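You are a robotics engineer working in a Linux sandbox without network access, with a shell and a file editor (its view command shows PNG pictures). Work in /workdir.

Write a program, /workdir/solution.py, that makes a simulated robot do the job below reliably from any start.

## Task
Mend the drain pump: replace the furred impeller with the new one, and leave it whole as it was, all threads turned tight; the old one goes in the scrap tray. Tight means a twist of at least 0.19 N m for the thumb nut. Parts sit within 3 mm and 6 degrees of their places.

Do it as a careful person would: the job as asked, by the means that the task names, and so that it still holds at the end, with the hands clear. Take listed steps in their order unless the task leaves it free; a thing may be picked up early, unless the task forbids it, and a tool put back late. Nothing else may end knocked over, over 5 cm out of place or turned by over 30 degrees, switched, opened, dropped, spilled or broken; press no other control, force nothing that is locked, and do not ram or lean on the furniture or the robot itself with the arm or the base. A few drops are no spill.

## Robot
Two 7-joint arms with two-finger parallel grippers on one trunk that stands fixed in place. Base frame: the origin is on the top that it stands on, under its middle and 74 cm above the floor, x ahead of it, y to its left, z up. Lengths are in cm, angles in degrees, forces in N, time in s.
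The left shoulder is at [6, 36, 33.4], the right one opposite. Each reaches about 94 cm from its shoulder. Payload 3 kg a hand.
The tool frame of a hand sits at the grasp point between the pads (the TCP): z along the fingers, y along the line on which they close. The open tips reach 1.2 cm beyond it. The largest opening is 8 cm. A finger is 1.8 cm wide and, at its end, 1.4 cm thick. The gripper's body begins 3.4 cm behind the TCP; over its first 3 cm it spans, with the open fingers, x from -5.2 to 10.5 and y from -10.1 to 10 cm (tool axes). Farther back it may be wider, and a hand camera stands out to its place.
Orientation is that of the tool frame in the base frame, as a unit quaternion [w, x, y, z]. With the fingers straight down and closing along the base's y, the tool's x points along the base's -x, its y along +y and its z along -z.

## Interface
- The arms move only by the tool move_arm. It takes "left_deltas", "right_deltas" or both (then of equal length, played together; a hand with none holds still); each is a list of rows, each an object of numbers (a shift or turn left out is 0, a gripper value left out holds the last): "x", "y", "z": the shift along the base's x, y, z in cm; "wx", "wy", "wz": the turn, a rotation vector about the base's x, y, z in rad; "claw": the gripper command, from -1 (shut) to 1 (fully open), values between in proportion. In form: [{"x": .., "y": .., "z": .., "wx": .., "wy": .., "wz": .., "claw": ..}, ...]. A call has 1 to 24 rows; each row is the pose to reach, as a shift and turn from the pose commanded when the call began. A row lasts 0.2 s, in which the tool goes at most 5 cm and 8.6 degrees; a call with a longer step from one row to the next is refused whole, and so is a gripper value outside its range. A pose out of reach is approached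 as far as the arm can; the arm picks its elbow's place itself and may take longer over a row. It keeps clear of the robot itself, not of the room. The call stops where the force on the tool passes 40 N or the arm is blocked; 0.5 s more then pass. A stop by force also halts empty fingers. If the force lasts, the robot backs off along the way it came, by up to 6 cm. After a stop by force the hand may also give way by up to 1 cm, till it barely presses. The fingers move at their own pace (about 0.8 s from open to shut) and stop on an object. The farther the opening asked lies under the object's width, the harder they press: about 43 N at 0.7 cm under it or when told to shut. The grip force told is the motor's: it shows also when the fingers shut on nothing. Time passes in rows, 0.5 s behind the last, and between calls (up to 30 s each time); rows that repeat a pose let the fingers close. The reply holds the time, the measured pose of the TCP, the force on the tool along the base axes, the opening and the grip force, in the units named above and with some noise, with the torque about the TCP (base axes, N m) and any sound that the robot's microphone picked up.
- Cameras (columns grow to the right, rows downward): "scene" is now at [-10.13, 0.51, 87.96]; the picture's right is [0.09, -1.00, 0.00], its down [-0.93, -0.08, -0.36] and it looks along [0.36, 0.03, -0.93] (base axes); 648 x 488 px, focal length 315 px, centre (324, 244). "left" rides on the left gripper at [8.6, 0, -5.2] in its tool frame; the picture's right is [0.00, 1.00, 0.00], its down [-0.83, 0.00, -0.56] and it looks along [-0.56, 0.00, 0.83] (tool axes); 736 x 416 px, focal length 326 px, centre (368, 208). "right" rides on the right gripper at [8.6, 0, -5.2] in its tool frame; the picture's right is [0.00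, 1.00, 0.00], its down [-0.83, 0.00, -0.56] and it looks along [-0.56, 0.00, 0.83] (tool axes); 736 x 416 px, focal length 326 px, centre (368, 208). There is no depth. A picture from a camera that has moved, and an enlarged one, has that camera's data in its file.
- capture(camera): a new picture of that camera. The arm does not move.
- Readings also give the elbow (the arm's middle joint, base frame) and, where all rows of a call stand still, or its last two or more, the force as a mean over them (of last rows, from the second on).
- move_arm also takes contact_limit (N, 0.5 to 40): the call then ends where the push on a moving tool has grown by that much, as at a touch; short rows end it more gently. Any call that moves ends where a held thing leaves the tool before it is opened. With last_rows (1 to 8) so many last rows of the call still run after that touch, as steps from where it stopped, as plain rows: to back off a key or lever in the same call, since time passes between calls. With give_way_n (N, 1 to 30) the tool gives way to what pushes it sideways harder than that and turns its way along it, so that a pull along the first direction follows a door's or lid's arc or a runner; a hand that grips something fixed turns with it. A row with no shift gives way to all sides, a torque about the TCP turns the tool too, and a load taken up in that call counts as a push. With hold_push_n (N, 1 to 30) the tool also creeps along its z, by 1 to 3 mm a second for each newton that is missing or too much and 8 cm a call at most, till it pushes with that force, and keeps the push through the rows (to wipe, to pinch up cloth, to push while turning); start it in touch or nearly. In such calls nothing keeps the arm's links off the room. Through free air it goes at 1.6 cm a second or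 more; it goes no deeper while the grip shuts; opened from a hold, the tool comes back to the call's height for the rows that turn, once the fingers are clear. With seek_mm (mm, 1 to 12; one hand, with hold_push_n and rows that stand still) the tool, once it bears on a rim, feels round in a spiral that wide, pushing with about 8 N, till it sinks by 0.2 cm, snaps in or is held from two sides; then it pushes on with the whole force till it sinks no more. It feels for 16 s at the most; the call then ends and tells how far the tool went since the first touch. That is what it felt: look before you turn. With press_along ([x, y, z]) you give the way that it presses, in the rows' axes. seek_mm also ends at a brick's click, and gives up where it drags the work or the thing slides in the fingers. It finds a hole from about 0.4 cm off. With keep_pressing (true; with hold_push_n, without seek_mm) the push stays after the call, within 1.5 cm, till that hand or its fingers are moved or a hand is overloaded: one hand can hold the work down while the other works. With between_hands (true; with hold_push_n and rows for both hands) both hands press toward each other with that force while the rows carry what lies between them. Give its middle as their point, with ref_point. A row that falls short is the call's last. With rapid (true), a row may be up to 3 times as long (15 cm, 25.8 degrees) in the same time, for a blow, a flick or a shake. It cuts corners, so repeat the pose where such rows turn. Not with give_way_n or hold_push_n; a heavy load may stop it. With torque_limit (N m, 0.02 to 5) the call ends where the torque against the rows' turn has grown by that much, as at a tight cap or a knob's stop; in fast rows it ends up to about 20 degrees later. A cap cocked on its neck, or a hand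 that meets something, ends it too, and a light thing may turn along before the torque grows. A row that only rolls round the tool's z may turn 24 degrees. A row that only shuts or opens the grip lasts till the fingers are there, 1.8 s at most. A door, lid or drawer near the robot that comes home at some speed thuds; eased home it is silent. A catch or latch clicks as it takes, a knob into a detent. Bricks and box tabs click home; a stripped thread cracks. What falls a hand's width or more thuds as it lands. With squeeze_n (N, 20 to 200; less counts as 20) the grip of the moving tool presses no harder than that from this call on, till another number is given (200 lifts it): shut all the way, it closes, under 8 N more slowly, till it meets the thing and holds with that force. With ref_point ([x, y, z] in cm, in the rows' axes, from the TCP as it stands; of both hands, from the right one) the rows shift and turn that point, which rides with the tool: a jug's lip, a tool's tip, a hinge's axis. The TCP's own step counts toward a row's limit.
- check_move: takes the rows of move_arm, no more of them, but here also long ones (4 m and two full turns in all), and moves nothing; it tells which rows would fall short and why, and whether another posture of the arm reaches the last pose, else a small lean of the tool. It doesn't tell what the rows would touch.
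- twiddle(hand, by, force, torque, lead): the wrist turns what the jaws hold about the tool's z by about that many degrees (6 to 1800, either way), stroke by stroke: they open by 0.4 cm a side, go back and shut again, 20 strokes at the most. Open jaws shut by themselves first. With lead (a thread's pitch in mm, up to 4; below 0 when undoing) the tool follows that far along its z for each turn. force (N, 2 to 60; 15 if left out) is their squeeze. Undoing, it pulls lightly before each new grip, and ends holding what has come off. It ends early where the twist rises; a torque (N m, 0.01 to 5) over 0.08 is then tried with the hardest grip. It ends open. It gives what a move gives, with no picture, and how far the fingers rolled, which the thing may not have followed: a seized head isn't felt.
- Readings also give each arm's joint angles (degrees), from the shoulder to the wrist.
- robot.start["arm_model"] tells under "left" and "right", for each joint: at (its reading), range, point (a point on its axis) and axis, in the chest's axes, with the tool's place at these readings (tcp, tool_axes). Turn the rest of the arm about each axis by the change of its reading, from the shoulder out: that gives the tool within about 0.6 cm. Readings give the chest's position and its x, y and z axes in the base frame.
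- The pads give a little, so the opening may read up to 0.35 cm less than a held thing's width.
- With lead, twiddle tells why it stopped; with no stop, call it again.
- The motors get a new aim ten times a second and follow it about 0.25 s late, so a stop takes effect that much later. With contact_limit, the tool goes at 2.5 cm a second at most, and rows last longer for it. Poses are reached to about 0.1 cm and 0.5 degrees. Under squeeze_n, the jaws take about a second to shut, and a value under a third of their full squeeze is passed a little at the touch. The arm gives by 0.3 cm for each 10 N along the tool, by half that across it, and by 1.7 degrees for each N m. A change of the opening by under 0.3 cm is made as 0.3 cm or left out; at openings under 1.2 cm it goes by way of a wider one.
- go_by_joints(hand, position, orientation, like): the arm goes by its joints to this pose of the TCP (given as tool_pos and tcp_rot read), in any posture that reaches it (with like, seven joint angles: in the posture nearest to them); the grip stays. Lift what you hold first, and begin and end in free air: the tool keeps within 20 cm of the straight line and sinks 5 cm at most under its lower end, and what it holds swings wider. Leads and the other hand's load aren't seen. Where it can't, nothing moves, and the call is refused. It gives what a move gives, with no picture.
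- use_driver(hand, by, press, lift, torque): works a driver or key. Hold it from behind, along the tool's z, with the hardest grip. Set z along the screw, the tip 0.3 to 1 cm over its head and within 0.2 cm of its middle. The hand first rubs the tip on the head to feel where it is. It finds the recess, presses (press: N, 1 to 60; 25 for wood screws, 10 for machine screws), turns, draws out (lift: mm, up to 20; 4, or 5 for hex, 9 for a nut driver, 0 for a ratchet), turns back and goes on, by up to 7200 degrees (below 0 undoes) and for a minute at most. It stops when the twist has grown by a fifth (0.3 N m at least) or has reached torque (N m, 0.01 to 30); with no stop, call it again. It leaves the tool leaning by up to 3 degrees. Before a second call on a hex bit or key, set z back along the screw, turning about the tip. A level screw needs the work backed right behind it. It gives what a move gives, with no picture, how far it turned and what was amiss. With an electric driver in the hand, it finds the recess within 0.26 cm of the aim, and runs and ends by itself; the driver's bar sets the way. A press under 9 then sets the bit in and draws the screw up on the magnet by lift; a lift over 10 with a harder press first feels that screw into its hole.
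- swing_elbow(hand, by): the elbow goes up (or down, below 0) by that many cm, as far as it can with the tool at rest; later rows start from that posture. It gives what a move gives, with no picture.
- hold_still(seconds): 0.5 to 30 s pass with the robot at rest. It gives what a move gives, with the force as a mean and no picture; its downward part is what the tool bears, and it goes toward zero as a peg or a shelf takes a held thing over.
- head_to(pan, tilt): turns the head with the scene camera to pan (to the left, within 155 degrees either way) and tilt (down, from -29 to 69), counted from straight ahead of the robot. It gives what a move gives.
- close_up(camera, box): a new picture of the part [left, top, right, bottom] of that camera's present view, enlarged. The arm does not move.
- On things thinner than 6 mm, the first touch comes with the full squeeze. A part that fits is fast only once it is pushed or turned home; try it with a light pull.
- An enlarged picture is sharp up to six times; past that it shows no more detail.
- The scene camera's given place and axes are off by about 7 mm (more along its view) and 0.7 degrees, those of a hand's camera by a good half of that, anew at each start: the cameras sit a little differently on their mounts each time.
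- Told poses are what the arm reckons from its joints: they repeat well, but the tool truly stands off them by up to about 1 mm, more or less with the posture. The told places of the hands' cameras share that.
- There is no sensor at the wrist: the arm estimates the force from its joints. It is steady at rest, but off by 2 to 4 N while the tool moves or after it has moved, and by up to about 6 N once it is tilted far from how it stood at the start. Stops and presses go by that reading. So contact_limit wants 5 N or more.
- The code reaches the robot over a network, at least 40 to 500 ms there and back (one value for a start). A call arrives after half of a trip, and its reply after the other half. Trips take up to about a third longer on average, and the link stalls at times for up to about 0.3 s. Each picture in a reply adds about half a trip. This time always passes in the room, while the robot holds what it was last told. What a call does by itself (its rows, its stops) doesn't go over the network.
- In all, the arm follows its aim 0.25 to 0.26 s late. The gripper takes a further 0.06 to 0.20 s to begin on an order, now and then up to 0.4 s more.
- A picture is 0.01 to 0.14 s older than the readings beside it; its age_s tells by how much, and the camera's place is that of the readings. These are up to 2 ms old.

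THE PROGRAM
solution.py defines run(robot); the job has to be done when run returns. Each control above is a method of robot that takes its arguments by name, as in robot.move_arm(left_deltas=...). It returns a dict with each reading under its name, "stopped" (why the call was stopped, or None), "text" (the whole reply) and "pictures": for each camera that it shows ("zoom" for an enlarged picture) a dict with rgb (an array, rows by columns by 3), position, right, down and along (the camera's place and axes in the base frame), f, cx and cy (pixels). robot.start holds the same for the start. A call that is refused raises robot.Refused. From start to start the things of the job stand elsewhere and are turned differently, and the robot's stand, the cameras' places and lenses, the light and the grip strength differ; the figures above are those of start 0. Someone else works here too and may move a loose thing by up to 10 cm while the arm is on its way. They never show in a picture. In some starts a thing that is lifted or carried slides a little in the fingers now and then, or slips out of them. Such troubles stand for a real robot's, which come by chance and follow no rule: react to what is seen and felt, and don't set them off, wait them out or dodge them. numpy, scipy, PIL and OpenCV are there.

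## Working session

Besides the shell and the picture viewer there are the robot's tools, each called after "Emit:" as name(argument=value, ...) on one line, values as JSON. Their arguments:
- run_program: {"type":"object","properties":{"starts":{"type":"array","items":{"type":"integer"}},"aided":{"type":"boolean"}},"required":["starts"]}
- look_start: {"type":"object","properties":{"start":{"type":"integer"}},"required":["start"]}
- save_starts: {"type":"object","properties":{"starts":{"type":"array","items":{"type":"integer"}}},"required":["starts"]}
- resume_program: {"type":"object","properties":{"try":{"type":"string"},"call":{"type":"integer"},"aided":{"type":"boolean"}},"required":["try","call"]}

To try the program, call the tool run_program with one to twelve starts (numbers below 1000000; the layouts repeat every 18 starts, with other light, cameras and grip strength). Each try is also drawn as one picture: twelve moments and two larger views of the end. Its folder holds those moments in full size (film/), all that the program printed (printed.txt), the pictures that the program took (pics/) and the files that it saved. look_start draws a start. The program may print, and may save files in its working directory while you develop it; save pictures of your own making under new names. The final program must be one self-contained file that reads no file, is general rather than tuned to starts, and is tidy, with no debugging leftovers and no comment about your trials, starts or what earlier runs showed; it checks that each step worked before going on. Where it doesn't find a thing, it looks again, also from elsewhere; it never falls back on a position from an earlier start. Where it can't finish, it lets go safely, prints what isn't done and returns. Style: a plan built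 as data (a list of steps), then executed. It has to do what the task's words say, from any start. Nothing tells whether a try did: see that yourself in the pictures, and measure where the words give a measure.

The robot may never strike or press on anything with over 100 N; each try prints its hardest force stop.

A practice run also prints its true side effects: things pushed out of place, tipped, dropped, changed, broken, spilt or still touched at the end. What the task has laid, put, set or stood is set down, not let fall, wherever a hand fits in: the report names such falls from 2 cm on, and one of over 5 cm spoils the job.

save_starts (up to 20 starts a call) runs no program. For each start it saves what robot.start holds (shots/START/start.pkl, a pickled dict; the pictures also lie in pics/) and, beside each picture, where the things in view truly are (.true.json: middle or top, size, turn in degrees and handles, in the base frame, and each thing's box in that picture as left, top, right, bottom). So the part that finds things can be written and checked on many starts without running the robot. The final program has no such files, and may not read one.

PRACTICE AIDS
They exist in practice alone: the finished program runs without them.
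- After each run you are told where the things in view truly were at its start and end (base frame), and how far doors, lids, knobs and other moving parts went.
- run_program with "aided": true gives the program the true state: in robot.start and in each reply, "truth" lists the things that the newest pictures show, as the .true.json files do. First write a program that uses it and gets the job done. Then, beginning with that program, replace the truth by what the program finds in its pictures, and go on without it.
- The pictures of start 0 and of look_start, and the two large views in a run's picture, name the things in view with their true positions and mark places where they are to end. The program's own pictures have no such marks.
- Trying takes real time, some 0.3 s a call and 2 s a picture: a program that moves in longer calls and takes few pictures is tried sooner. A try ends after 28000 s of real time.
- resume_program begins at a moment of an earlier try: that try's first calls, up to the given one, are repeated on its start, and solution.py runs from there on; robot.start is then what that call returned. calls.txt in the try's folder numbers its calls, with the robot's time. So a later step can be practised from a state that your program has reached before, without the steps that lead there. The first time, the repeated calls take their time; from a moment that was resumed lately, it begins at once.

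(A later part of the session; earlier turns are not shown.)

```bash
cd /workdir && ls my my/p && wc -l my/p/*.py && cat my/p/a_geometry.py my/p/b_things.py
```

```text
my:
P1.pkl
P3.pkl
b1.py
b2.py
b3.py
b4.py
b5.py
b6.py
b7.py
b8.py
brief.sh
bundle.py
crop.py
dev.py
ed.py
fall.py
fix1.pkl
ik.py
lg.sh
lib0.py
m0.png
m1.png
m2.png
make.py
mkresume.py
mont.py
o1.py
o2.py
o3.py
o4.py
o5.py
o6.py
o7.py
o8.py
o9.py
off.py
p
p_v1
reach.py
show.py
sol.py
t_drop.py
t_log.py
t_res.py
t_survey.py
t_x.py
tr.sh
v.png
v2.png
vis.py

my/p:
a_geometry.py
b_things.py
c_vision.py
d_arm.py
e_bench.py
f_job.py
  226 my/p/a_geometry.py
  171 my/p/b_things.py
  204 my/p/c_vision.py
  241 my/p/d_arm.py
  352 my/p/e_bench.py
  500 my/p/f_job.py
 1694 total
"""Mend the drain pump: swap its furred impeller for the new one.

The job is the list PLAN at the end of this file, which run() works through step by step.
Things are found in the hand cameras' pictures, first roughly by their colours and then exactly by
fitting their shapes to edges. Lengths are in cm, angles in degrees, forces in N; poses are 4 x 4 matrices.
"""
import contextlib
import itertools
import math
import re

import cv2
import numpy as np
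from scipy.spatial.transform import Rotation


class Trouble(Exception):
    """Something did not go as it should; the step is then taken up again."""


# ---------------------------------------------------------------- poses

def pose(xyz=(0, 0, 0), turn=None):
    T = np.eye(4)
    T[:3, 3] = xyz
    if turn is not None:
        T[:3, :3] = turn
    return T


def rot(axis, degrees):
    return Rotation.from_euler(axis, degrees, degrees=True).as_matrix()


def upright(x=0.0, y=0.0, z=0.0, yaw=0.0):
    return pose((x, y, z), rot("z", yaw))


def pointing_down(yaw, pitch=0.0, roll=0.0):
    """The tool's turn with the fingers down and the camera looking toward yaw; pitch lifts the camera."""
    return rot("ZXY", (yaw, roll, 180 + pitch))


def nudge(six):
    """A small motion: a shift, and a rotation vector in degrees."""
    return pose(six[:3], Rotation.from_rotvec(six[3:], degrees=True).as_matrix())


def inverse(T):
    return pose(-T[:3, :3].T @ T[:3, 3], T[:3, :3].T)


def apply(T, points):
    return np.asarray(points, float) @ T[:3, :3].T + T[:3, 3]


def apply_all(poses, points):
    return np.einsum("...ij,mj->...mi", poses[..., :3, :3], points) + poses[..., None, :3, 3]


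def raised(T, by):
    return pose((0, 0, by)) @ T


def unit(vectors):
    return vectors / (np.linalg.norm(vectors, axis=-1, keepdims=True) + 1e-12)


def wrapped(degrees, period=360):
    return (degrees + period / 2) % period - period / 2


def yaw_of(T):
    return math.degrees(math.atan2(T[1, 0], T[0, 0]))


def apart(A, B):
    """The distance and the angle between poses."""
    cosine = (np.sum(A[..., :3, :3] * B[..., :3, :3], axis=(-2, -1)) - 1) / 2
    return np.linalg.norm(A[..., :3, 3] - B[..., :3, 3], axis=-1), np.degrees(np.arccos(np.clip(cosine, -1, 1)))


def is_near(A, B, length, angle):
    return np.logical_and(*(found <= most for found, most in zip(apart(A, B), (length, angle))))


def tilt_of(T):
    """How far a pose's z axis is from pointing up."""
    return np.degrees(np.arccos(T[..., 2, 2].clip(-1, 1)))


def circle(radius, z, count, at=(0, 0)):
    a = 2 * math.pi * (np.arange(count) + 0.5) / count
    return np.c_[at[0] + radius * np.cos(a), at[1] + radius * np.sin(a), np.full(count, z)]


def lattice(xs, ys, zs):
    return np.array(list(itertools.product(xs, ys, zs)), float)


def segment(a, b, gap):
    """Points along a line, with its direction at each."""
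    a, b = np.array(a, float), np.array(b, float)
    count = max(1, int(np.linalg.norm(b - a) / gap))
    return a + (np.arange(count)[:, None] + 0.5) / count * (b - a), np.tile(unit(b - a), (count, 1))


# ---------------------------------------------------------------- shapes
# In its own frame a shape tells its edges as seen from an eye, which points it hides from that eye,
# and how far points are from it. A body is a pair: a list of shapes and a pose.

SKIN = 0.03
FAR = 99.0


class Lines:
    """Edges without any bulk."""

    def __init__(self, *ends):
        self.T, self.ends = np.eye(4), ends

    def edges(self, eye, gap):
        return [segment(a, b, gap) for a, b in self.ends]

    def hides(self, eye, points):
        return False

    def distance(self, points):
        return FAR


class Ring(Lines):
    """A round edge without any bulk."""

    def __init__(self, radius, z, at=(0, 0, 0)):
        self.T, self.radius, self.z = pose(at), radius, z

    def edges(self, eye, gap):
        points = circle(self.radius, self.z, max(10, int(2 * math.pi * self.radius / gap)))
        return [(points, unit(np.cross((0, 0, 1), points)))]


class Rod:
    """A cylinder along z; rims are the heights at which it shows a round edge."""

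    def __init__(self, radius, low, high, at=(0, 0, 0), turn=None, rims=(), sides=True):
        self.T, self.radius, self.low, self.high, self.rims, self.sides = pose(at, turn), radius, low, high, rims, sides

    def edges(self, eye, gap):
        found = [edge for z in self.rims for edge in Ring(self.radius, z).edges(eye, gap)]
        away = math.hypot(eye[0], eye[1])
        if self.sides and away > 1.5 * self.radius:
            for sign in (-1, 1):
                a = math.atan2(eye[1], eye[0]) + sign * math.acos(self.radius / away)
                x, y = self.radius * math.cos(a), self.radius * math.sin(a)
                found.append(segment((x, y, self.low), (x, y, self.high), gap))
        return found

    def hides(self, eye, points):
        x, y, z = points.T
        dx, dy, dz = (eye - points).T
        square = dx * dx + dy * dy + 1e-12
        nearest = -(x * dx + y * dy) / square
        root = nearest ** 2 - (x * x + y * y - (self.radius - SKIN) ** 2) / square
        half = np.sqrt(np.maximum(root, 0))
        caps = (np.array([[self.low + SKIN], [self.high - SKIN]]) - z) / (dz + 1e-12)
        return np.maximum(nearest - half, caps.min(0)).clip(0) < np.minimum(nearest + half, caps.max(0)).clip(None, 1)

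    def distance(self, points):
        across = np.hypot(points[..., 0], points[..., 1]) - self.radius
        along = np.maximum(self.low - points[..., 2], points[..., 2] - self.high)
        return np.hypot(across.clip(0), along.clip(0))


class Block:
    """A box; trim is the length of its rounded corners, and a plain box shows no edges."""

    def __init__(self, xs, ys, zs, at=(0, 0, 0), turn=None, trim=0.0, plain=False):
        self.T, self.trim, self.plain = pose(at, turn), trim, plain
        self.span = np.sort(np.array([xs, ys, zs], float), axis=1).T

    def edges(self, eye, gap):
        found = []
        for axis in range(0 if self.plain else 2 if self.trim else 3):
            others = [(axis + 1) % 3, (axis + 2) % 3]
            for corner in itertools.product(*self.span[:, others].T):
                ends = self.span + [[self.trim], [-self.trim]]
                ends[:, others] = corner
                found.append(segment(*ends, gap))
        return found

    def hides(self, eye, points):
        t = ((self.span + [[SKIN], [-SKIN]])[:, None] - points) / (eye - points + 1e-12)
        return t.min(0).max(1).clip(0) < t.max(0).min(1).clip(None, 1)

    def distance(self, points):
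        outside = np.maximum(self.span[0] - points, points - self.span[1]).clip(0)
        return np.sqrt(np.einsum("...i,...i", outside, outside))


def hidden(bodies, eye, points):
    out = np.zeros(len(points), bool)
    for shapes, T in bodies:
        for shape in shapes:
            back = inverse(T @ shape.T)
            out |= shape.hides(apply(back, eye), apply(back, points))
    return out


def distance(bodies, points):
    out = np.full(points.shape[:-1], FAR)
    for shapes, T in bodies:
        for shape in shapes:
            out = np.minimum(out, shape.distance(apply(inverse(T @ shape.T), points)))
    return out


def outline(shapes, T, eye, gap, others=()):
    """The points and directions, in the body's own frame, of those edges that the eye sees."""
    found = [(apply(shape.T, points), along @ shape.T[:3, :3].T)
             for shape in shapes for points, along in shape.edges(apply(inverse(T @ shape.T), eye), gap)]
    points, along = (np.vstack(column) for column in zip(*found))
    seen = ~hidden([(shapes, T), *others], eye, apply(T, points))
    return points[seen], along[seen]


# ---------------------------------------------------------------- the things of the job

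class Thing:
    """Something with a shape and marks (points that do or don't show a colour); it looks the same again when turned
    by its symmetry. Its pose is kept relative to what carries it: the pump, the tray, an arm, or None for the bench."""

    def __init__(self, name, shapes, marks, radius, symmetry=360):
        self.name, self.shapes, self.marks, self.radius, self.symmetry = name, shapes, marks, radius, symmetry
        self.carrier, self.offset, self.lost = None, None, True

    @property
    def T(self):
        return self.offset if self.carrier is None else self.carrier.T @ self.offset

    @property
    def body(self):
        return self.shapes, self.T

    def stand(self, T, carrier=None):
        self.carrier, self.offset = carrier, T if carrier is None else inverse(carrier.T) @ T
        self.lost = False


class Grip:
    """Tool poses that take a part by one feature, the best first; what the jaws then read, and their opening around it."""

    def __init__(self, width, opening, grasps):
        self.width, self.opening, self.grasps = width, opening, np.array(grasps)


def from_above(height, spins=range(0, 360, 15), pitches=range(-45, 46, 15)):
    """Grasps on a part's axis that keep the finger tips at the same level however the hand is pitched."""
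    turns = [pointing_down(spin, pitch) for pitch in sorted(pitches, key=abs) for spin in spins]
    return [pose((0, 0, height - FINGER_TIP[2] + np.abs(turn[2]) @ FINGER_TIP), turn) for turn in turns]


def from_all_sides(*points, spins=range(0, 360, 15)):
    """Grasps that have one of these points between the pads, at their middle or nearer to their ends and edges."""
    turns = [pointing_down(spin, pitch) for pitch in range(0, 360, 15) for spin in spins]
    on_pads = [(x, 0, z) for z in (0, 0.35, 0.7) for x in (0, 0.45, -0.45)]
    return [pose(point - turn @ on_pad, turn) for on_pad in on_pads for point in points for turn in turns]


class Part(Thing):
    """A part of the pump, with its origin under its middle.

    seats: its poses on the pump that are all alike; play: how far it may be off them across and along its axis;
    pull: the most that it may take to lift it there; grips: the usual one, then those for a part that has fallen.
    """

    def __init__(self, name, shapes, marks, radius, symmetry, colour, seats, play, pull, grips):
        super().__init__(name, shapes, marks, radius, symmetry)
        self.colour, self.seats, self.play, self.pull = colour, np.array(seats), play, pull
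        self.grips, self.grip, self.askew = grips, grips[0], False
        self.hull = np.vstack([outline(shapes, np.eye(4), eye, 1.0)[0] for eye in FAR * np.vstack([np.eye(3), -np.eye(3)])])
        self.hull = np.unique(self.hull.round(1), axis=0)

    @property
    def centre(self):
        return apply(self.T, self.hull.mean(0))

    @property
    def level(self):
        """Whether it stands upright on the bench or on what carries it."""
        return tilt_of(self.offset) < 4 and (self.carrier is not None or self.offset[2, 3] < 0.25)


class Nut(Part):
    @property
    def thread_left(self):
        """How far the nut is, on its stud, from being right down."""
        return self.offset[2, 3] - NUT_SEAT

    def tool(self, yaw, T=None):
        return pose(apply(self.T if T is None else T, self.grips[0].grasps[0, :3, 3]), pointing_down(yaw))


STUD_Y, SHAFT_SEAT, HOUSING_SEAT, PLATE_SEAT, NUT_SEAT = 4.6, 7.7, 7.0, 10.7, 11.1
THREAD_PITCH, THREAD_LENGTH = 0.1, 0.6
TRAY_FLOOR = 0.4
FINGER_TIP = (0.9, 0, 1.2)


def make_pump():
    """Its origin is on the bench under the shaft, the outlet points along -x and the studs stand on y."""
    shapes = [Block((-5, 6.03), (-8.52, 8.52), (0, 0.58), trim=0.3),
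              Block((-3.37, 3.37), (-5.96, 5.96), (6.3, 7), trim=1.6),
              Block((-5.6, -3.3), (-2.8, 1.2), (6.3, 7), plain=True),
              Block((-3, 5.8), (-2.5, 2.5), (0.6, 5), plain=True),
              Block((-2.5, 2.5), (-4.3, 4.3), (0.6, 6.4), plain=True),
              Ring(0.6, SHAFT_SEAT), Rod(0.3, SHAFT_SEAT, 8.86), Ring(0.18, 9.11)]
    shapes += [Ring(0.39, 0.98, (x, y, 0)) for x in (-3.6, 4.6) for y in (-7.2, 7.2)]
    shapes += [Block((-5, -4), ys, (7, 9.4), plain=True) for ys in ((-2.6, -1.8), (0.2, 1))]
    for at in ((0, STUD_Y, 0), (0, -STUD_Y, 0)):
        shapes += [Rod(0.625, 7, PLATE_SEAT, at), Rod(0.3, PLATE_SEAT, 11.76, at), Ring(0.27, 11.96, at)]
    marks = {"green": lattice((-4.4, -2.2, 0.5, 3, 5.4), (-7.7, 7.7), [0.6]),
             "brass": np.vstack([circle(0.7, 12.5, 5, (0, y)) for y in (-STUD_Y, STUD_Y)]),
             "cream": lattice((-3.6, -4.6, -5.5), [-0.8], [9.3]),
             "not green": np.vstack([lattice((-3, 4), (-9.5, 9.5), [0.3]), lattice((-6, 7), (-7, 7), [0.3])])}
    return Thing("pump", shapes, marks, 10.5)


def make_nut(name, y):
    shapes = [Rod(1.25, 0.4, 1.4, rims=[0.4, 1.4]), Rod(0.66, 0, 0.4, rims=[0]), Ring(0.45, 0), Ring(0.3, 1.4)]
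    marks = {"brass": circle(0.75, 1.3, 12), "not brass": circle(1.9, 0.8, 8)}
    seats = [upright(0, y, NUT_SEAT, yaw) for yaw in range(0, 360, 15)]
    grips = [Grip(2.37, 3.0, from_above(1.5)), Grip(2.37, 3.3, from_all_sides((0, 0, 0.9), (0, 0, 0.55)))]
    return Nut(name, shapes, marks, 1.3, 1, "brass", seats, play=(0.015, 0.3), pull=10, grips=grips)


def make_plate():
    shapes = [Block((-2.2, 2.2), (-6, 6), (0, 0.4), trim=0.05), Ring(1.38, 0.4)]
    shapes += [Ring(0.36, 0.4, (0, y, 0)) for y in (-STUD_Y, STUD_Y)]
    shapes += [Block((1.91 * s, 2.2 * s), (-2.18, 2.18), (0.2, 1.7), trim=0.05) for s in (-1, 1)]
    marks = {"edge": np.vstack([lattice((-2.2, 2.2), (-5.5, -4.5, -3.5, 3.5, 4.5, 5.5), [0.3]),
                                lattice((-1.5, -0.5, 0.5, 1.5), (-6, 6), [0.3]), lattice((-2.05, 2.05), (-1.5, 0, 1.5), [1.7]),
                                lattice([0], (-1.38, 1.38, -STUD_Y, STUD_Y), [0.4])]),
             "not edge": np.vstack([lattice((-1.1, 1.1), (-4.6, 4.6), [0.4]), lattice((-3.4, 3.4), (-5, 5), [0]),
                                    lattice([0], (-7.2, 7.2), [0])])}
    across = from_all_sides((0, 0, 1.3), (0, -1.8, 1.3), (0, 1.8, 1.3), (0, -4.5, 0.2), (0, 4.5, 0.2), spins=(90, 270))
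    by_a_tab = from_all_sides((-2.05, 0, 1.3), (2.05, 0, 1.3), spins=(0, 180))
    grips = [Grip(4.33, 6.5, from_above(1.77, spins=(90, 270))), Grip(4.35, 6.5, across + by_a_tab)]
    return Part("clamp plate", shapes, marks, 6.4, 180, "grey", [upright(z=PLATE_SEAT)], play=(0.12, 0.04), pull=15, grips=grips)


def make_housing():
    shapes = [Rod(2.855, 0, 3.7, rims=[0, 3.7]), Rod(1.3, 3.7, 5.65), Ring(0.974, 5.8),
              Rod(0.955, 2.7, 6, (0, -0.8, 1.61), rot("y", -90), rims=[6])]
    marks = {"cream": np.vstack([circle(2.3, 3.7, 10), lattice((-3.6, -4.3, -5, -5.6), [-0.8], [2])]),
             "not cream": circle(4.2, 2.5, 10)[[0, 1, 2, 3, 7, 8, 9]]}
    grips = [Grip(2.45, 4.2, from_above(5.15)), Grip(2.45, 4.6, from_all_sides((0, 0, 5))),
             Grip(5.6, 8, from_all_sides((0, 0, 1.85)))]
    return Part("pump housing", shapes, marks, 6.2, 360, "cream", [upright(z=HOUSING_SEAT)], play=(0.1, 0.06), pull=15, grips=grips)


def make_impeller(name, colour):
    shapes = [Rod(2, 0, 0.2, rims=[0, 0.2]), Rod(0.75, 0, 1.17, sides=False), Rod(0.75, 1.17, 2.38), Ring(0.65, 2.5)]
    shapes += [Block((0.7, 1.94), (-0.1, 0.1), (0.1, 1.17), turn=rot("z", 90 + 60 * k)) for k in range(6)]
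    marks = {colour: np.vstack([circle(1.45, 0.5, 10), circle(0.35, 2.3, 3)]), "not " + colour: circle(2.7, 0.6, 8)}
    seats = [upright(z=SHAFT_SEAT, yaw=yaw) for yaw in range(0, 360, 60)]
    grips = [Grip(1.39, 3.0, from_above(2.65)), Grip(3.9, 6.0, from_all_sides((0, 0, 0.5))),
             Grip(1.39, 2.6, from_above(2.65, range(0, 360, 5), range(-60, 61, 5)))]
    return Part(name, shapes, marks, 2.0, 60, colour, seats, play=(0.02, 0.3), pull=38, grips=grips)


def make_tray():
    shapes = [Block((-5.6, 5.6), (-4.1, 4.1), (0, TRAY_FLOOR), plain=True)]
    shapes += [Block((-6.4, 6.4), (4.4 * s, 5 * s), (0, 3), plain=True) for s in (-1, 1)]
    shapes += [Block((5.9 * s, 6.5 * s), (-4.9, 4.9), (0, 3), plain=True) for s in (-1, 1)]

    def frame(x, y):
        return np.vstack([lattice((-x, x), (-3, 0, 3), [3]), lattice((-4.5, -1.5, 1.5, 4.5), (-y, y), [3])])
    marks = {"red": np.vstack([frame(5.9, 4.4), lattice((-2, 2), [0], [1])]), "not red": frame(7.2, 5.7)}
    return Thing("scrap tray", shapes, marks, 8.2, 180)


def make_leaflet():
    """A tent of card; its printed face looks along -y."""
    slope = rot("x", 63.2)
    shapes = [Block((-21, 21), (0, 29.7), (-0.2, 0), (0, -9.65, 0), slope, trim=0.05),
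              Block((-21, 21), (-3, 9.65), (0, 13), plain=True), Block((-21, 21), (2, 7), (0, 22), plain=True)]

    def on_face(*places):
        return apply(pose((0, -9.65, 0), slope), [(across, up, 0) for across, up in places])
    marks = {"green": on_face((-17.5, 19.5), (-14, 17.8), (-11.5, 19), (-7.5, 5), (-1, 3), (2, 4.5), (6.3, 10), (6.3, 4),
                              (6.3, 7), (18.3, 10), (18.3, 7), (18.3, 3.7), (9, 11.2), (16, 11.2)),
             "blue": on_face((-4.7, 19.8), (-1.3, 25.2), (12.3, 6.8)),
             "paper": on_face(*itertools.product((-19.8, 20.1), (2, 9, 16, 23, 28.5)), (4, 28), (12, 28), (-10, 1), (10, 1))}
    return Thing("leaflet", shapes, marks, 23.0)
```

```bash
cd /workdir && cat my/p/d_arm.py
```

```text
# ---------------------------------------------------------------- the arms

CAMERA_MOUNT = pose((8.626, 0, -5.183), rot("y", -34.2) @ rot("z", 90))
UPPER_ARM, FOREARM, WRIST_OFFSET, HAND_LENGTH = 32.66, 39.28, 8.8, 21.04
WRIST_SWING = 155
TRAVEL_STEP, TURN_STEP, ROLL_STEP, ROWS = 3.0, 8.0, 23.0, 24
SHUT, WIDE = 0.0, 8.0
FEEL, GIVE_ALONG, GIVE_ACROSS = 8.0, 0.03, 0.015

POST = [Rod(4.7, 0, 6), Rod(2.2, 0, 9), Block((-10, 8), (-2.5, 2.5), (8.5, 10.5)), Rod(2.2, 0, 80, (0, 0, 10), rot("y", -11))]
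BASES = [shape for side in (-1, 1) for shape in (
    Block((-9.4, 13), (27 * side, 45 * side), (0, 5)), Rod(7, 0, 24, (6, 36 * side, 0)), Rod(7.5, 24, 41, (6, 36 * side, 0)))]


def finger_shapes(width):
    return [shape for s in (-1, 1) for shape in (
        Block((-0.85, 0.85), (s * (width / 2 + 0.05), s * (width / 2 + 1.4)), (-0.55, 1), plain=True),
        Block((-1, 1), (s * (width / 2 + 1), s * (width / 2 + 2.6)), (-3.4, -0.6), plain=True))]


def pad_edges(width):
    """The edges of the finger pads as the hand's own camera sees them."""
    return [Lines(((0.88, inner, 0.97), (0.88, outer, 0.97)), ((0.88, outer, 0.8), (0.88, outer, -0.52)),
                  ((-0.88, inner, -0.52), (-0.88, outer * 0.98, -0.52)), ((-0.88, inner, -0.52), (-0.88, inner, 0.1)))
            for inner, outer in ((s * width / 2, s * (width / 2 + 0.925)) for s in (-1, 1))]


def hand_balls(opening):
    """The hand as balls in the tool frame: their middles and radii."""
    def on_fingers(xs, outs, zs):
        return lattice(xs, np.outer((-1, 1), np.add(outs, opening / 2)).ravel(), zs)
    groups = [(on_fingers((-0.47, 0.47), (0.43, 1), (0.77, -0.05)), 0.45), (on_fingers([0], [1.2], [-1.2]), 1.0),
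              (on_fingers([0], [1.7], [-2.6]), 1.0), (lattice((-1.2, 1.2), np.linspace(-9.1, 9.1, 11), [-4.4]), 1.05),
              (lattice([0], np.linspace(-8, 8, 7), [-8]), 2.5), (lattice([-4], (-0.5, 0.5), (-6, -8)), 1.5),
              (lattice((8.5, 10), (-0.5, 0.5), (-5.6, -7.6)), 1.25), (lattice([5], [0], [-9]), 2.5),
              (lattice([0], [0], (-13, -18, -23, -27)), 5.0), (lattice([4.4], [4.4], [-14.5]), 3.0)]
    return np.vstack([middles for middles, _ in groups]), np.concatenate([np.full(len(middles), r) for middles, r in groups])


def room_below(tools, opening):
    """How far the hand may sink from each tool pose before it is all but on the bench."""
    middles, radii = hand_balls(opening)
    tips = tools[..., 2, 3] - np.abs(tools[..., 2, :3]) @ np.add(FINGER_TIP, (0, opening / 2 + 1.4, 0))
    others = apply_all(tools, middles[radii >= 1])[..., 2] - radii[radii >= 1]
    return np.minimum(tips - 0.1, others.min(-1) - 0.4)


def most_upright(part, grasp):
    """The pose, tipped as little as the hand allows and on the bench or just over it, in which this grasp can leave a part."""
    turns = Rotation.from_rotvec(np.outer(range(-175, 181, 5), grasp[:3, 1]), degrees=True).as_matrix()
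    poses = np.array([pose((0, 0, -(part.hull @ turn[2]).min()), turn) for turn in turns])
    gaps = -room_below(poses @ grasp, part.grip.opening).clip(None, 0)
    best = np.where((gaps < 1.2) & (tilt_of(poses @ grasp) > 101), tilt_of(poses) + 15 * gaps, np.inf).argmin()
    return raised(poses[best], gaps[best] + 0.01 * (gaps[best] > 0))


def stretch(start, goal, step=TRAVEL_STEP):
    """Evenly spaced poses on the straight way to a goal that is turned by less than half a turn."""
    length, angle = apart(start, goal)
    count = max(1, math.ceil(length / step), math.ceil(angle / TURN_STEP))
    turn = Rotation.from_matrix(goal[:3, :3] @ start[:3, :3].T).as_rotvec()
    return [pose(start[:3, 3] + share * (goal - start)[:3, 3], Rotation.from_rotvec(share * turn).as_matrix() @ start[:3, :3])
            for share in np.arange(1, count + 1) / count]


def rolling(start, degrees, rise=0.0, step=ROLL_STEP):
    """Poses that turn a downward tool about the upright; above 0 undoes a right-hand thread."""
    count = max(1, math.ceil(abs(degrees) / step))
    return [raised(start, share * rise) @ upright(yaw=-share * degrees) for share in np.arange(1, count + 1) / count]


class Arm:
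    """One arm with its gripper and camera. T is where the tool is, aim where it was last told to be."""

    def __init__(self, robot, side):
        self.robot, self.side, self.sign = robot, side, 1 if side == "left" else -1
        self.model, self.chest = robot.start["arm_model"][side], np.array(robot.start["chest position"])
        self.shoulder = self.chest + self.model["point"][0]
        self.fix, self.calibrated, self.refused = np.eye(4), False, []
        self.read(robot.start)
        self.aim = self.T

    def read(self, reply):
        def value(name):
            return reply[f"{self.side}_{name}"]
        w, x, y, z = value("tcp_rot")
        self.T = pose(value("tool_pos"), Rotation.from_quat((x, y, z, w)).as_matrix())
        self.width, self.joints = value("width"), np.array(value("joint angles"))
        self.force, self.twist = np.array(value("contact_force")), value("ft_torque")[2]

    @property
    def yaw(self):
        return self.angles(self.aim)[0]

    def look(self):
        """Take a picture. The tool has to hang free: its pose is also taken as its aim."""
        view = View(self.robot.capture(camera=self.side)["pictures"][self.side], self.T[:3, 3], self.width, self.fix)
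        self.T = self.aim = view.tool
        return view

    def rows(self, poses, **extra):
        rows, last = [], np.zeros(3)
        for T in poses:
            turn = Rotation.from_matrix(T[:3, :3] @ self.aim[:3, :3].T).as_rotvec()
            last = min((turn + 2 * math.pi * k * unit(turn) for k in (0, -1)), key=lambda way: np.linalg.norm(way - last))
            numbers = map(float, [*(T - self.aim)[:3, 3], *last])
            rows.append(dict(zip(("x", "y", "z", "wx", "wy", "wz"), numbers), **extra))
        return {f"{self.side}_deltas": rows}

    def move(self, poses, opening=None, **options):
        """Go through the poses. Gives True where a limit among the options ended the motion."""
        claw = {} if opening is None else {"claw": opening / 4 - 1}
        for first in range(0, len(poses), ROWS):
            some = poses[first:first + ROWS]
            try:
                reply = self.robot.move_arm(**self.rows(some, **claw), **options)
            except self.robot.Refused as refusal:
                raise Trouble(f"a move was refused: {refusal}") from refusal
            self.read(reply)
            stop = reply["stopped"] or ("out of reach" if "out of reach" in reply["text"] else None)
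            self.aim = self.T if stop else some[-1]
            if stop and ("as much as was asked" in stop or "by the amount asked" in stop):
                return True
            if stop == "out of reach":
                self.refused.append(some[-1])
            if stop:
                raise Trouble(f"the {self.side} arm was stopped: {stop}")
        return False

    def jaws(self, opening, **options):
        self.move([self.aim], opening, **options)

    def feel_to(self, *goals, limit=FEEL, step=0.5):
        """Go straight from goal to goal, gently; gives True at a touch."""
        poses = [self.aim]
        for goal in goals:
            poses += stretch(poses[-1], goal, step)
        return self.move(poses[1:], contact_limit=limit)

    def come_down(self, tool, beyond=0.0, limit=FEEL):
        """Come straight down on a pose, making good the arm's own error shortly before; gives True at a touch."""
        for _ in range(2):
            if not self.feel_to(raised(tool, self.aim[2, 3] - tool[2, 3] - 0.3), raised(tool, 2.7), limit=limit):
                break
        else:
            return True
        self.aim = self.T
        return self.feel_to(raised(tool, 2.4), raised(tool, -beyond), limit=limit, step=0.2)

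    def press(self, force):
        """Press straight down harder and harder, making good how the arm bends sideways under the load, and ease off."""
        place, idle = self.T[:3, 3], self.force
        for share in (0.3, 0.55, 0.8, 1, 1, 1):
            amends = (place - self.T[:3, 3] + GIVE_ACROSS * (self.force - idle)) * (1, 1, 0)
            self.move([pose(amends) @ self.aim] * 6, hold_push_n=share * force)
        self.move([pose(place - self.aim[:3, 3] + (0, 0, GIVE_ALONG * force)) @ self.aim] * 2)

    def raise_elbow(self):
        """Bring the elbow back up once it has wandered far round."""
        if abs(self.joints[2]) > 40:
            with contextlib.suppress(self.robot.Refused):
                self.read(self.robot.swing_elbow(hand=self.side, by=20))
                self.aim = self.T

    def first_short(self, poses):
        """The index of the first pose that the robot says it would not reach; their number if none."""
        some = np.unique(np.linspace(len(poses) - 1, 0, ROWS).round().astype(int))
        found = re.search(r"fall short: rows? (\d+)", self.robot.check_move(**self.rows([poses[k] for k in some]))["text"])
        return some[int(found.group(1)) - 1] if found else len(poses)

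    def links(self, joints):
        """The tool's pose, and each joint's point and axis, at these joint angles."""
        T, points, axes = pose(self.chest), [], []
        for point, axis, angle in zip(self.model["point"], self.model["axis"], np.radians(joints - self.model["at"])):
            points.append(apply(T, point))
            axes.append(T[:3, :3] @ axis)
            turn = cv2.Rodrigues(np.multiply(axis, angle))[0]
            T = T @ pose(point - turn @ point, turn)
        return T @ pose(self.model["tcp"], np.transpose(self.model["tool_axes"])), np.array(points), np.array(axes)

    @property
    def bodies(self):
        """The hand, the shoulder, the upper arm and the forearm as they stand now."""
        _, points, axes = self.links(self.joints)
        found = [([Block((-5.2, 10.5), (-10.1, 10), (-11, 1.2)), Rod(6, -31, -11)], self.T)]
        for start, end in (points[1] + np.outer((-7, 7), axes[1]), points[[1, 2]], points[[3, 5]]):
            turn = Rotation.align_vectors([end - start], [(0, 0, 1)])[0].as_matrix()
            found.append(([Rod(6, -5, np.linalg.norm(end - start) + 5)], pose(start, turn)))
        return found

    def elbow_along(self, poses):
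        """The two bends of the elbow, now and at each pose, as the robot turns its joints as little as it can."""
        joints, found = self.joints, []
        for goal in poses + poses[-1:]:
            for share in (1 / 3, 1 / 2, 1):
                T, points, axes = self.links(joints)
                found.append(points[2:4])
                slopes = np.c_[np.cross(axes, T[:3, 3] - points) / 100, axes].T
                gap = np.r_[(goal - T)[:3, 3] / 100, cv2.Rodrigues(goal[:3, :3] @ T[:3, :3].T)[0].ravel()]
                joints = joints + np.degrees(slopes.T @ np.linalg.solve(slopes @ slopes.T + 1e-5 * np.eye(6), share * gap))
        return np.array(found[::3])

    def easy_yaw(self, places):
        """The yaw in the middle of the wrist's range, for a tool at each place."""
        out = places - self.shoulder
        return np.degrees(np.arctan2(out[..., 1], out[..., 0])) - 45 * self.sign

    def angles(self, tools):
        """Yaw, pitch and roll of tool poses, with the yaw counted within the wrist's range."""
        yaw, roll, pitch = Rotation.from_matrix(tools[..., :3, :3] @ rot("y", 180)).as_euler("ZXY", degrees=True).T
        easy = self.easy_yaw(tools[..., :3, 3])
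        return easy + wrapped(yaw - easy), pitch, roll

    def crossing(self, start, goal, swing=False):
        """Poses from start to goal that keep the wrist in its range: straight, or swinging round the shoulder."""
        def numbers(T):
            x, y, z = T[:3, 3] - self.shoulder
            return np.array([*((math.hypot(x, y), math.atan2(y, x)) if swing else (x, y)), z, *self.angles(T)])

        def tool(a, b, z, *angles):
            x, y = (a * math.cos(b), a * math.sin(b)) if swing else (a, b)
            return pose(self.shoulder + (x, y, z), pointing_down(*angles))

        fine = np.array([tool(*row) for row in np.linspace(numbers(start), numbers(goal), 25)])
        lengths, angles = apart(fine[1:], fine[:-1])
        count = max(1, math.ceil(24 * max(lengths.max() / TRAVEL_STEP, angles.max() / TURN_STEP)))
        return [tool(*row) for row in np.linspace(numbers(start), numbers(goal), count + 1)[1:]]

    def posture(self, tools, opening):
        """For many tool poses at once: the balls that make up the hand and the forearm, and the arm's stretch."""
        middles, radii = hand_balls(opening)
        hand, axis = apply_all(tools, middles), tools[:, :3, 2]
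        out = tools[:, :3, 3] - HAND_LENGTH * axis - self.shoulder
        out -= WRIST_OFFSET * unit(out - (out * axis).sum(1, keepdims=True) * axis)
        span, way = np.linalg.norm(out, axis=1, keepdims=True), unit(out)
        along = (span ** 2 + UPPER_ARM ** 2 - FOREARM ** 2) / (2 * span)
        elbow = along * way + np.sqrt(np.maximum(UPPER_ARM ** 2 - along ** 2, 0)) * unit((0, 0, 1) - way[:, 2:] * way)
        forearm = self.shoulder + out[:, None] + np.array([0, 0.15, 0.3, 0.45])[:, None] * (elbow - out)[:, None]
        return np.concatenate([hand, forearm], axis=1), np.r_[radii, [5.5] * 4], span[:, 0]
```

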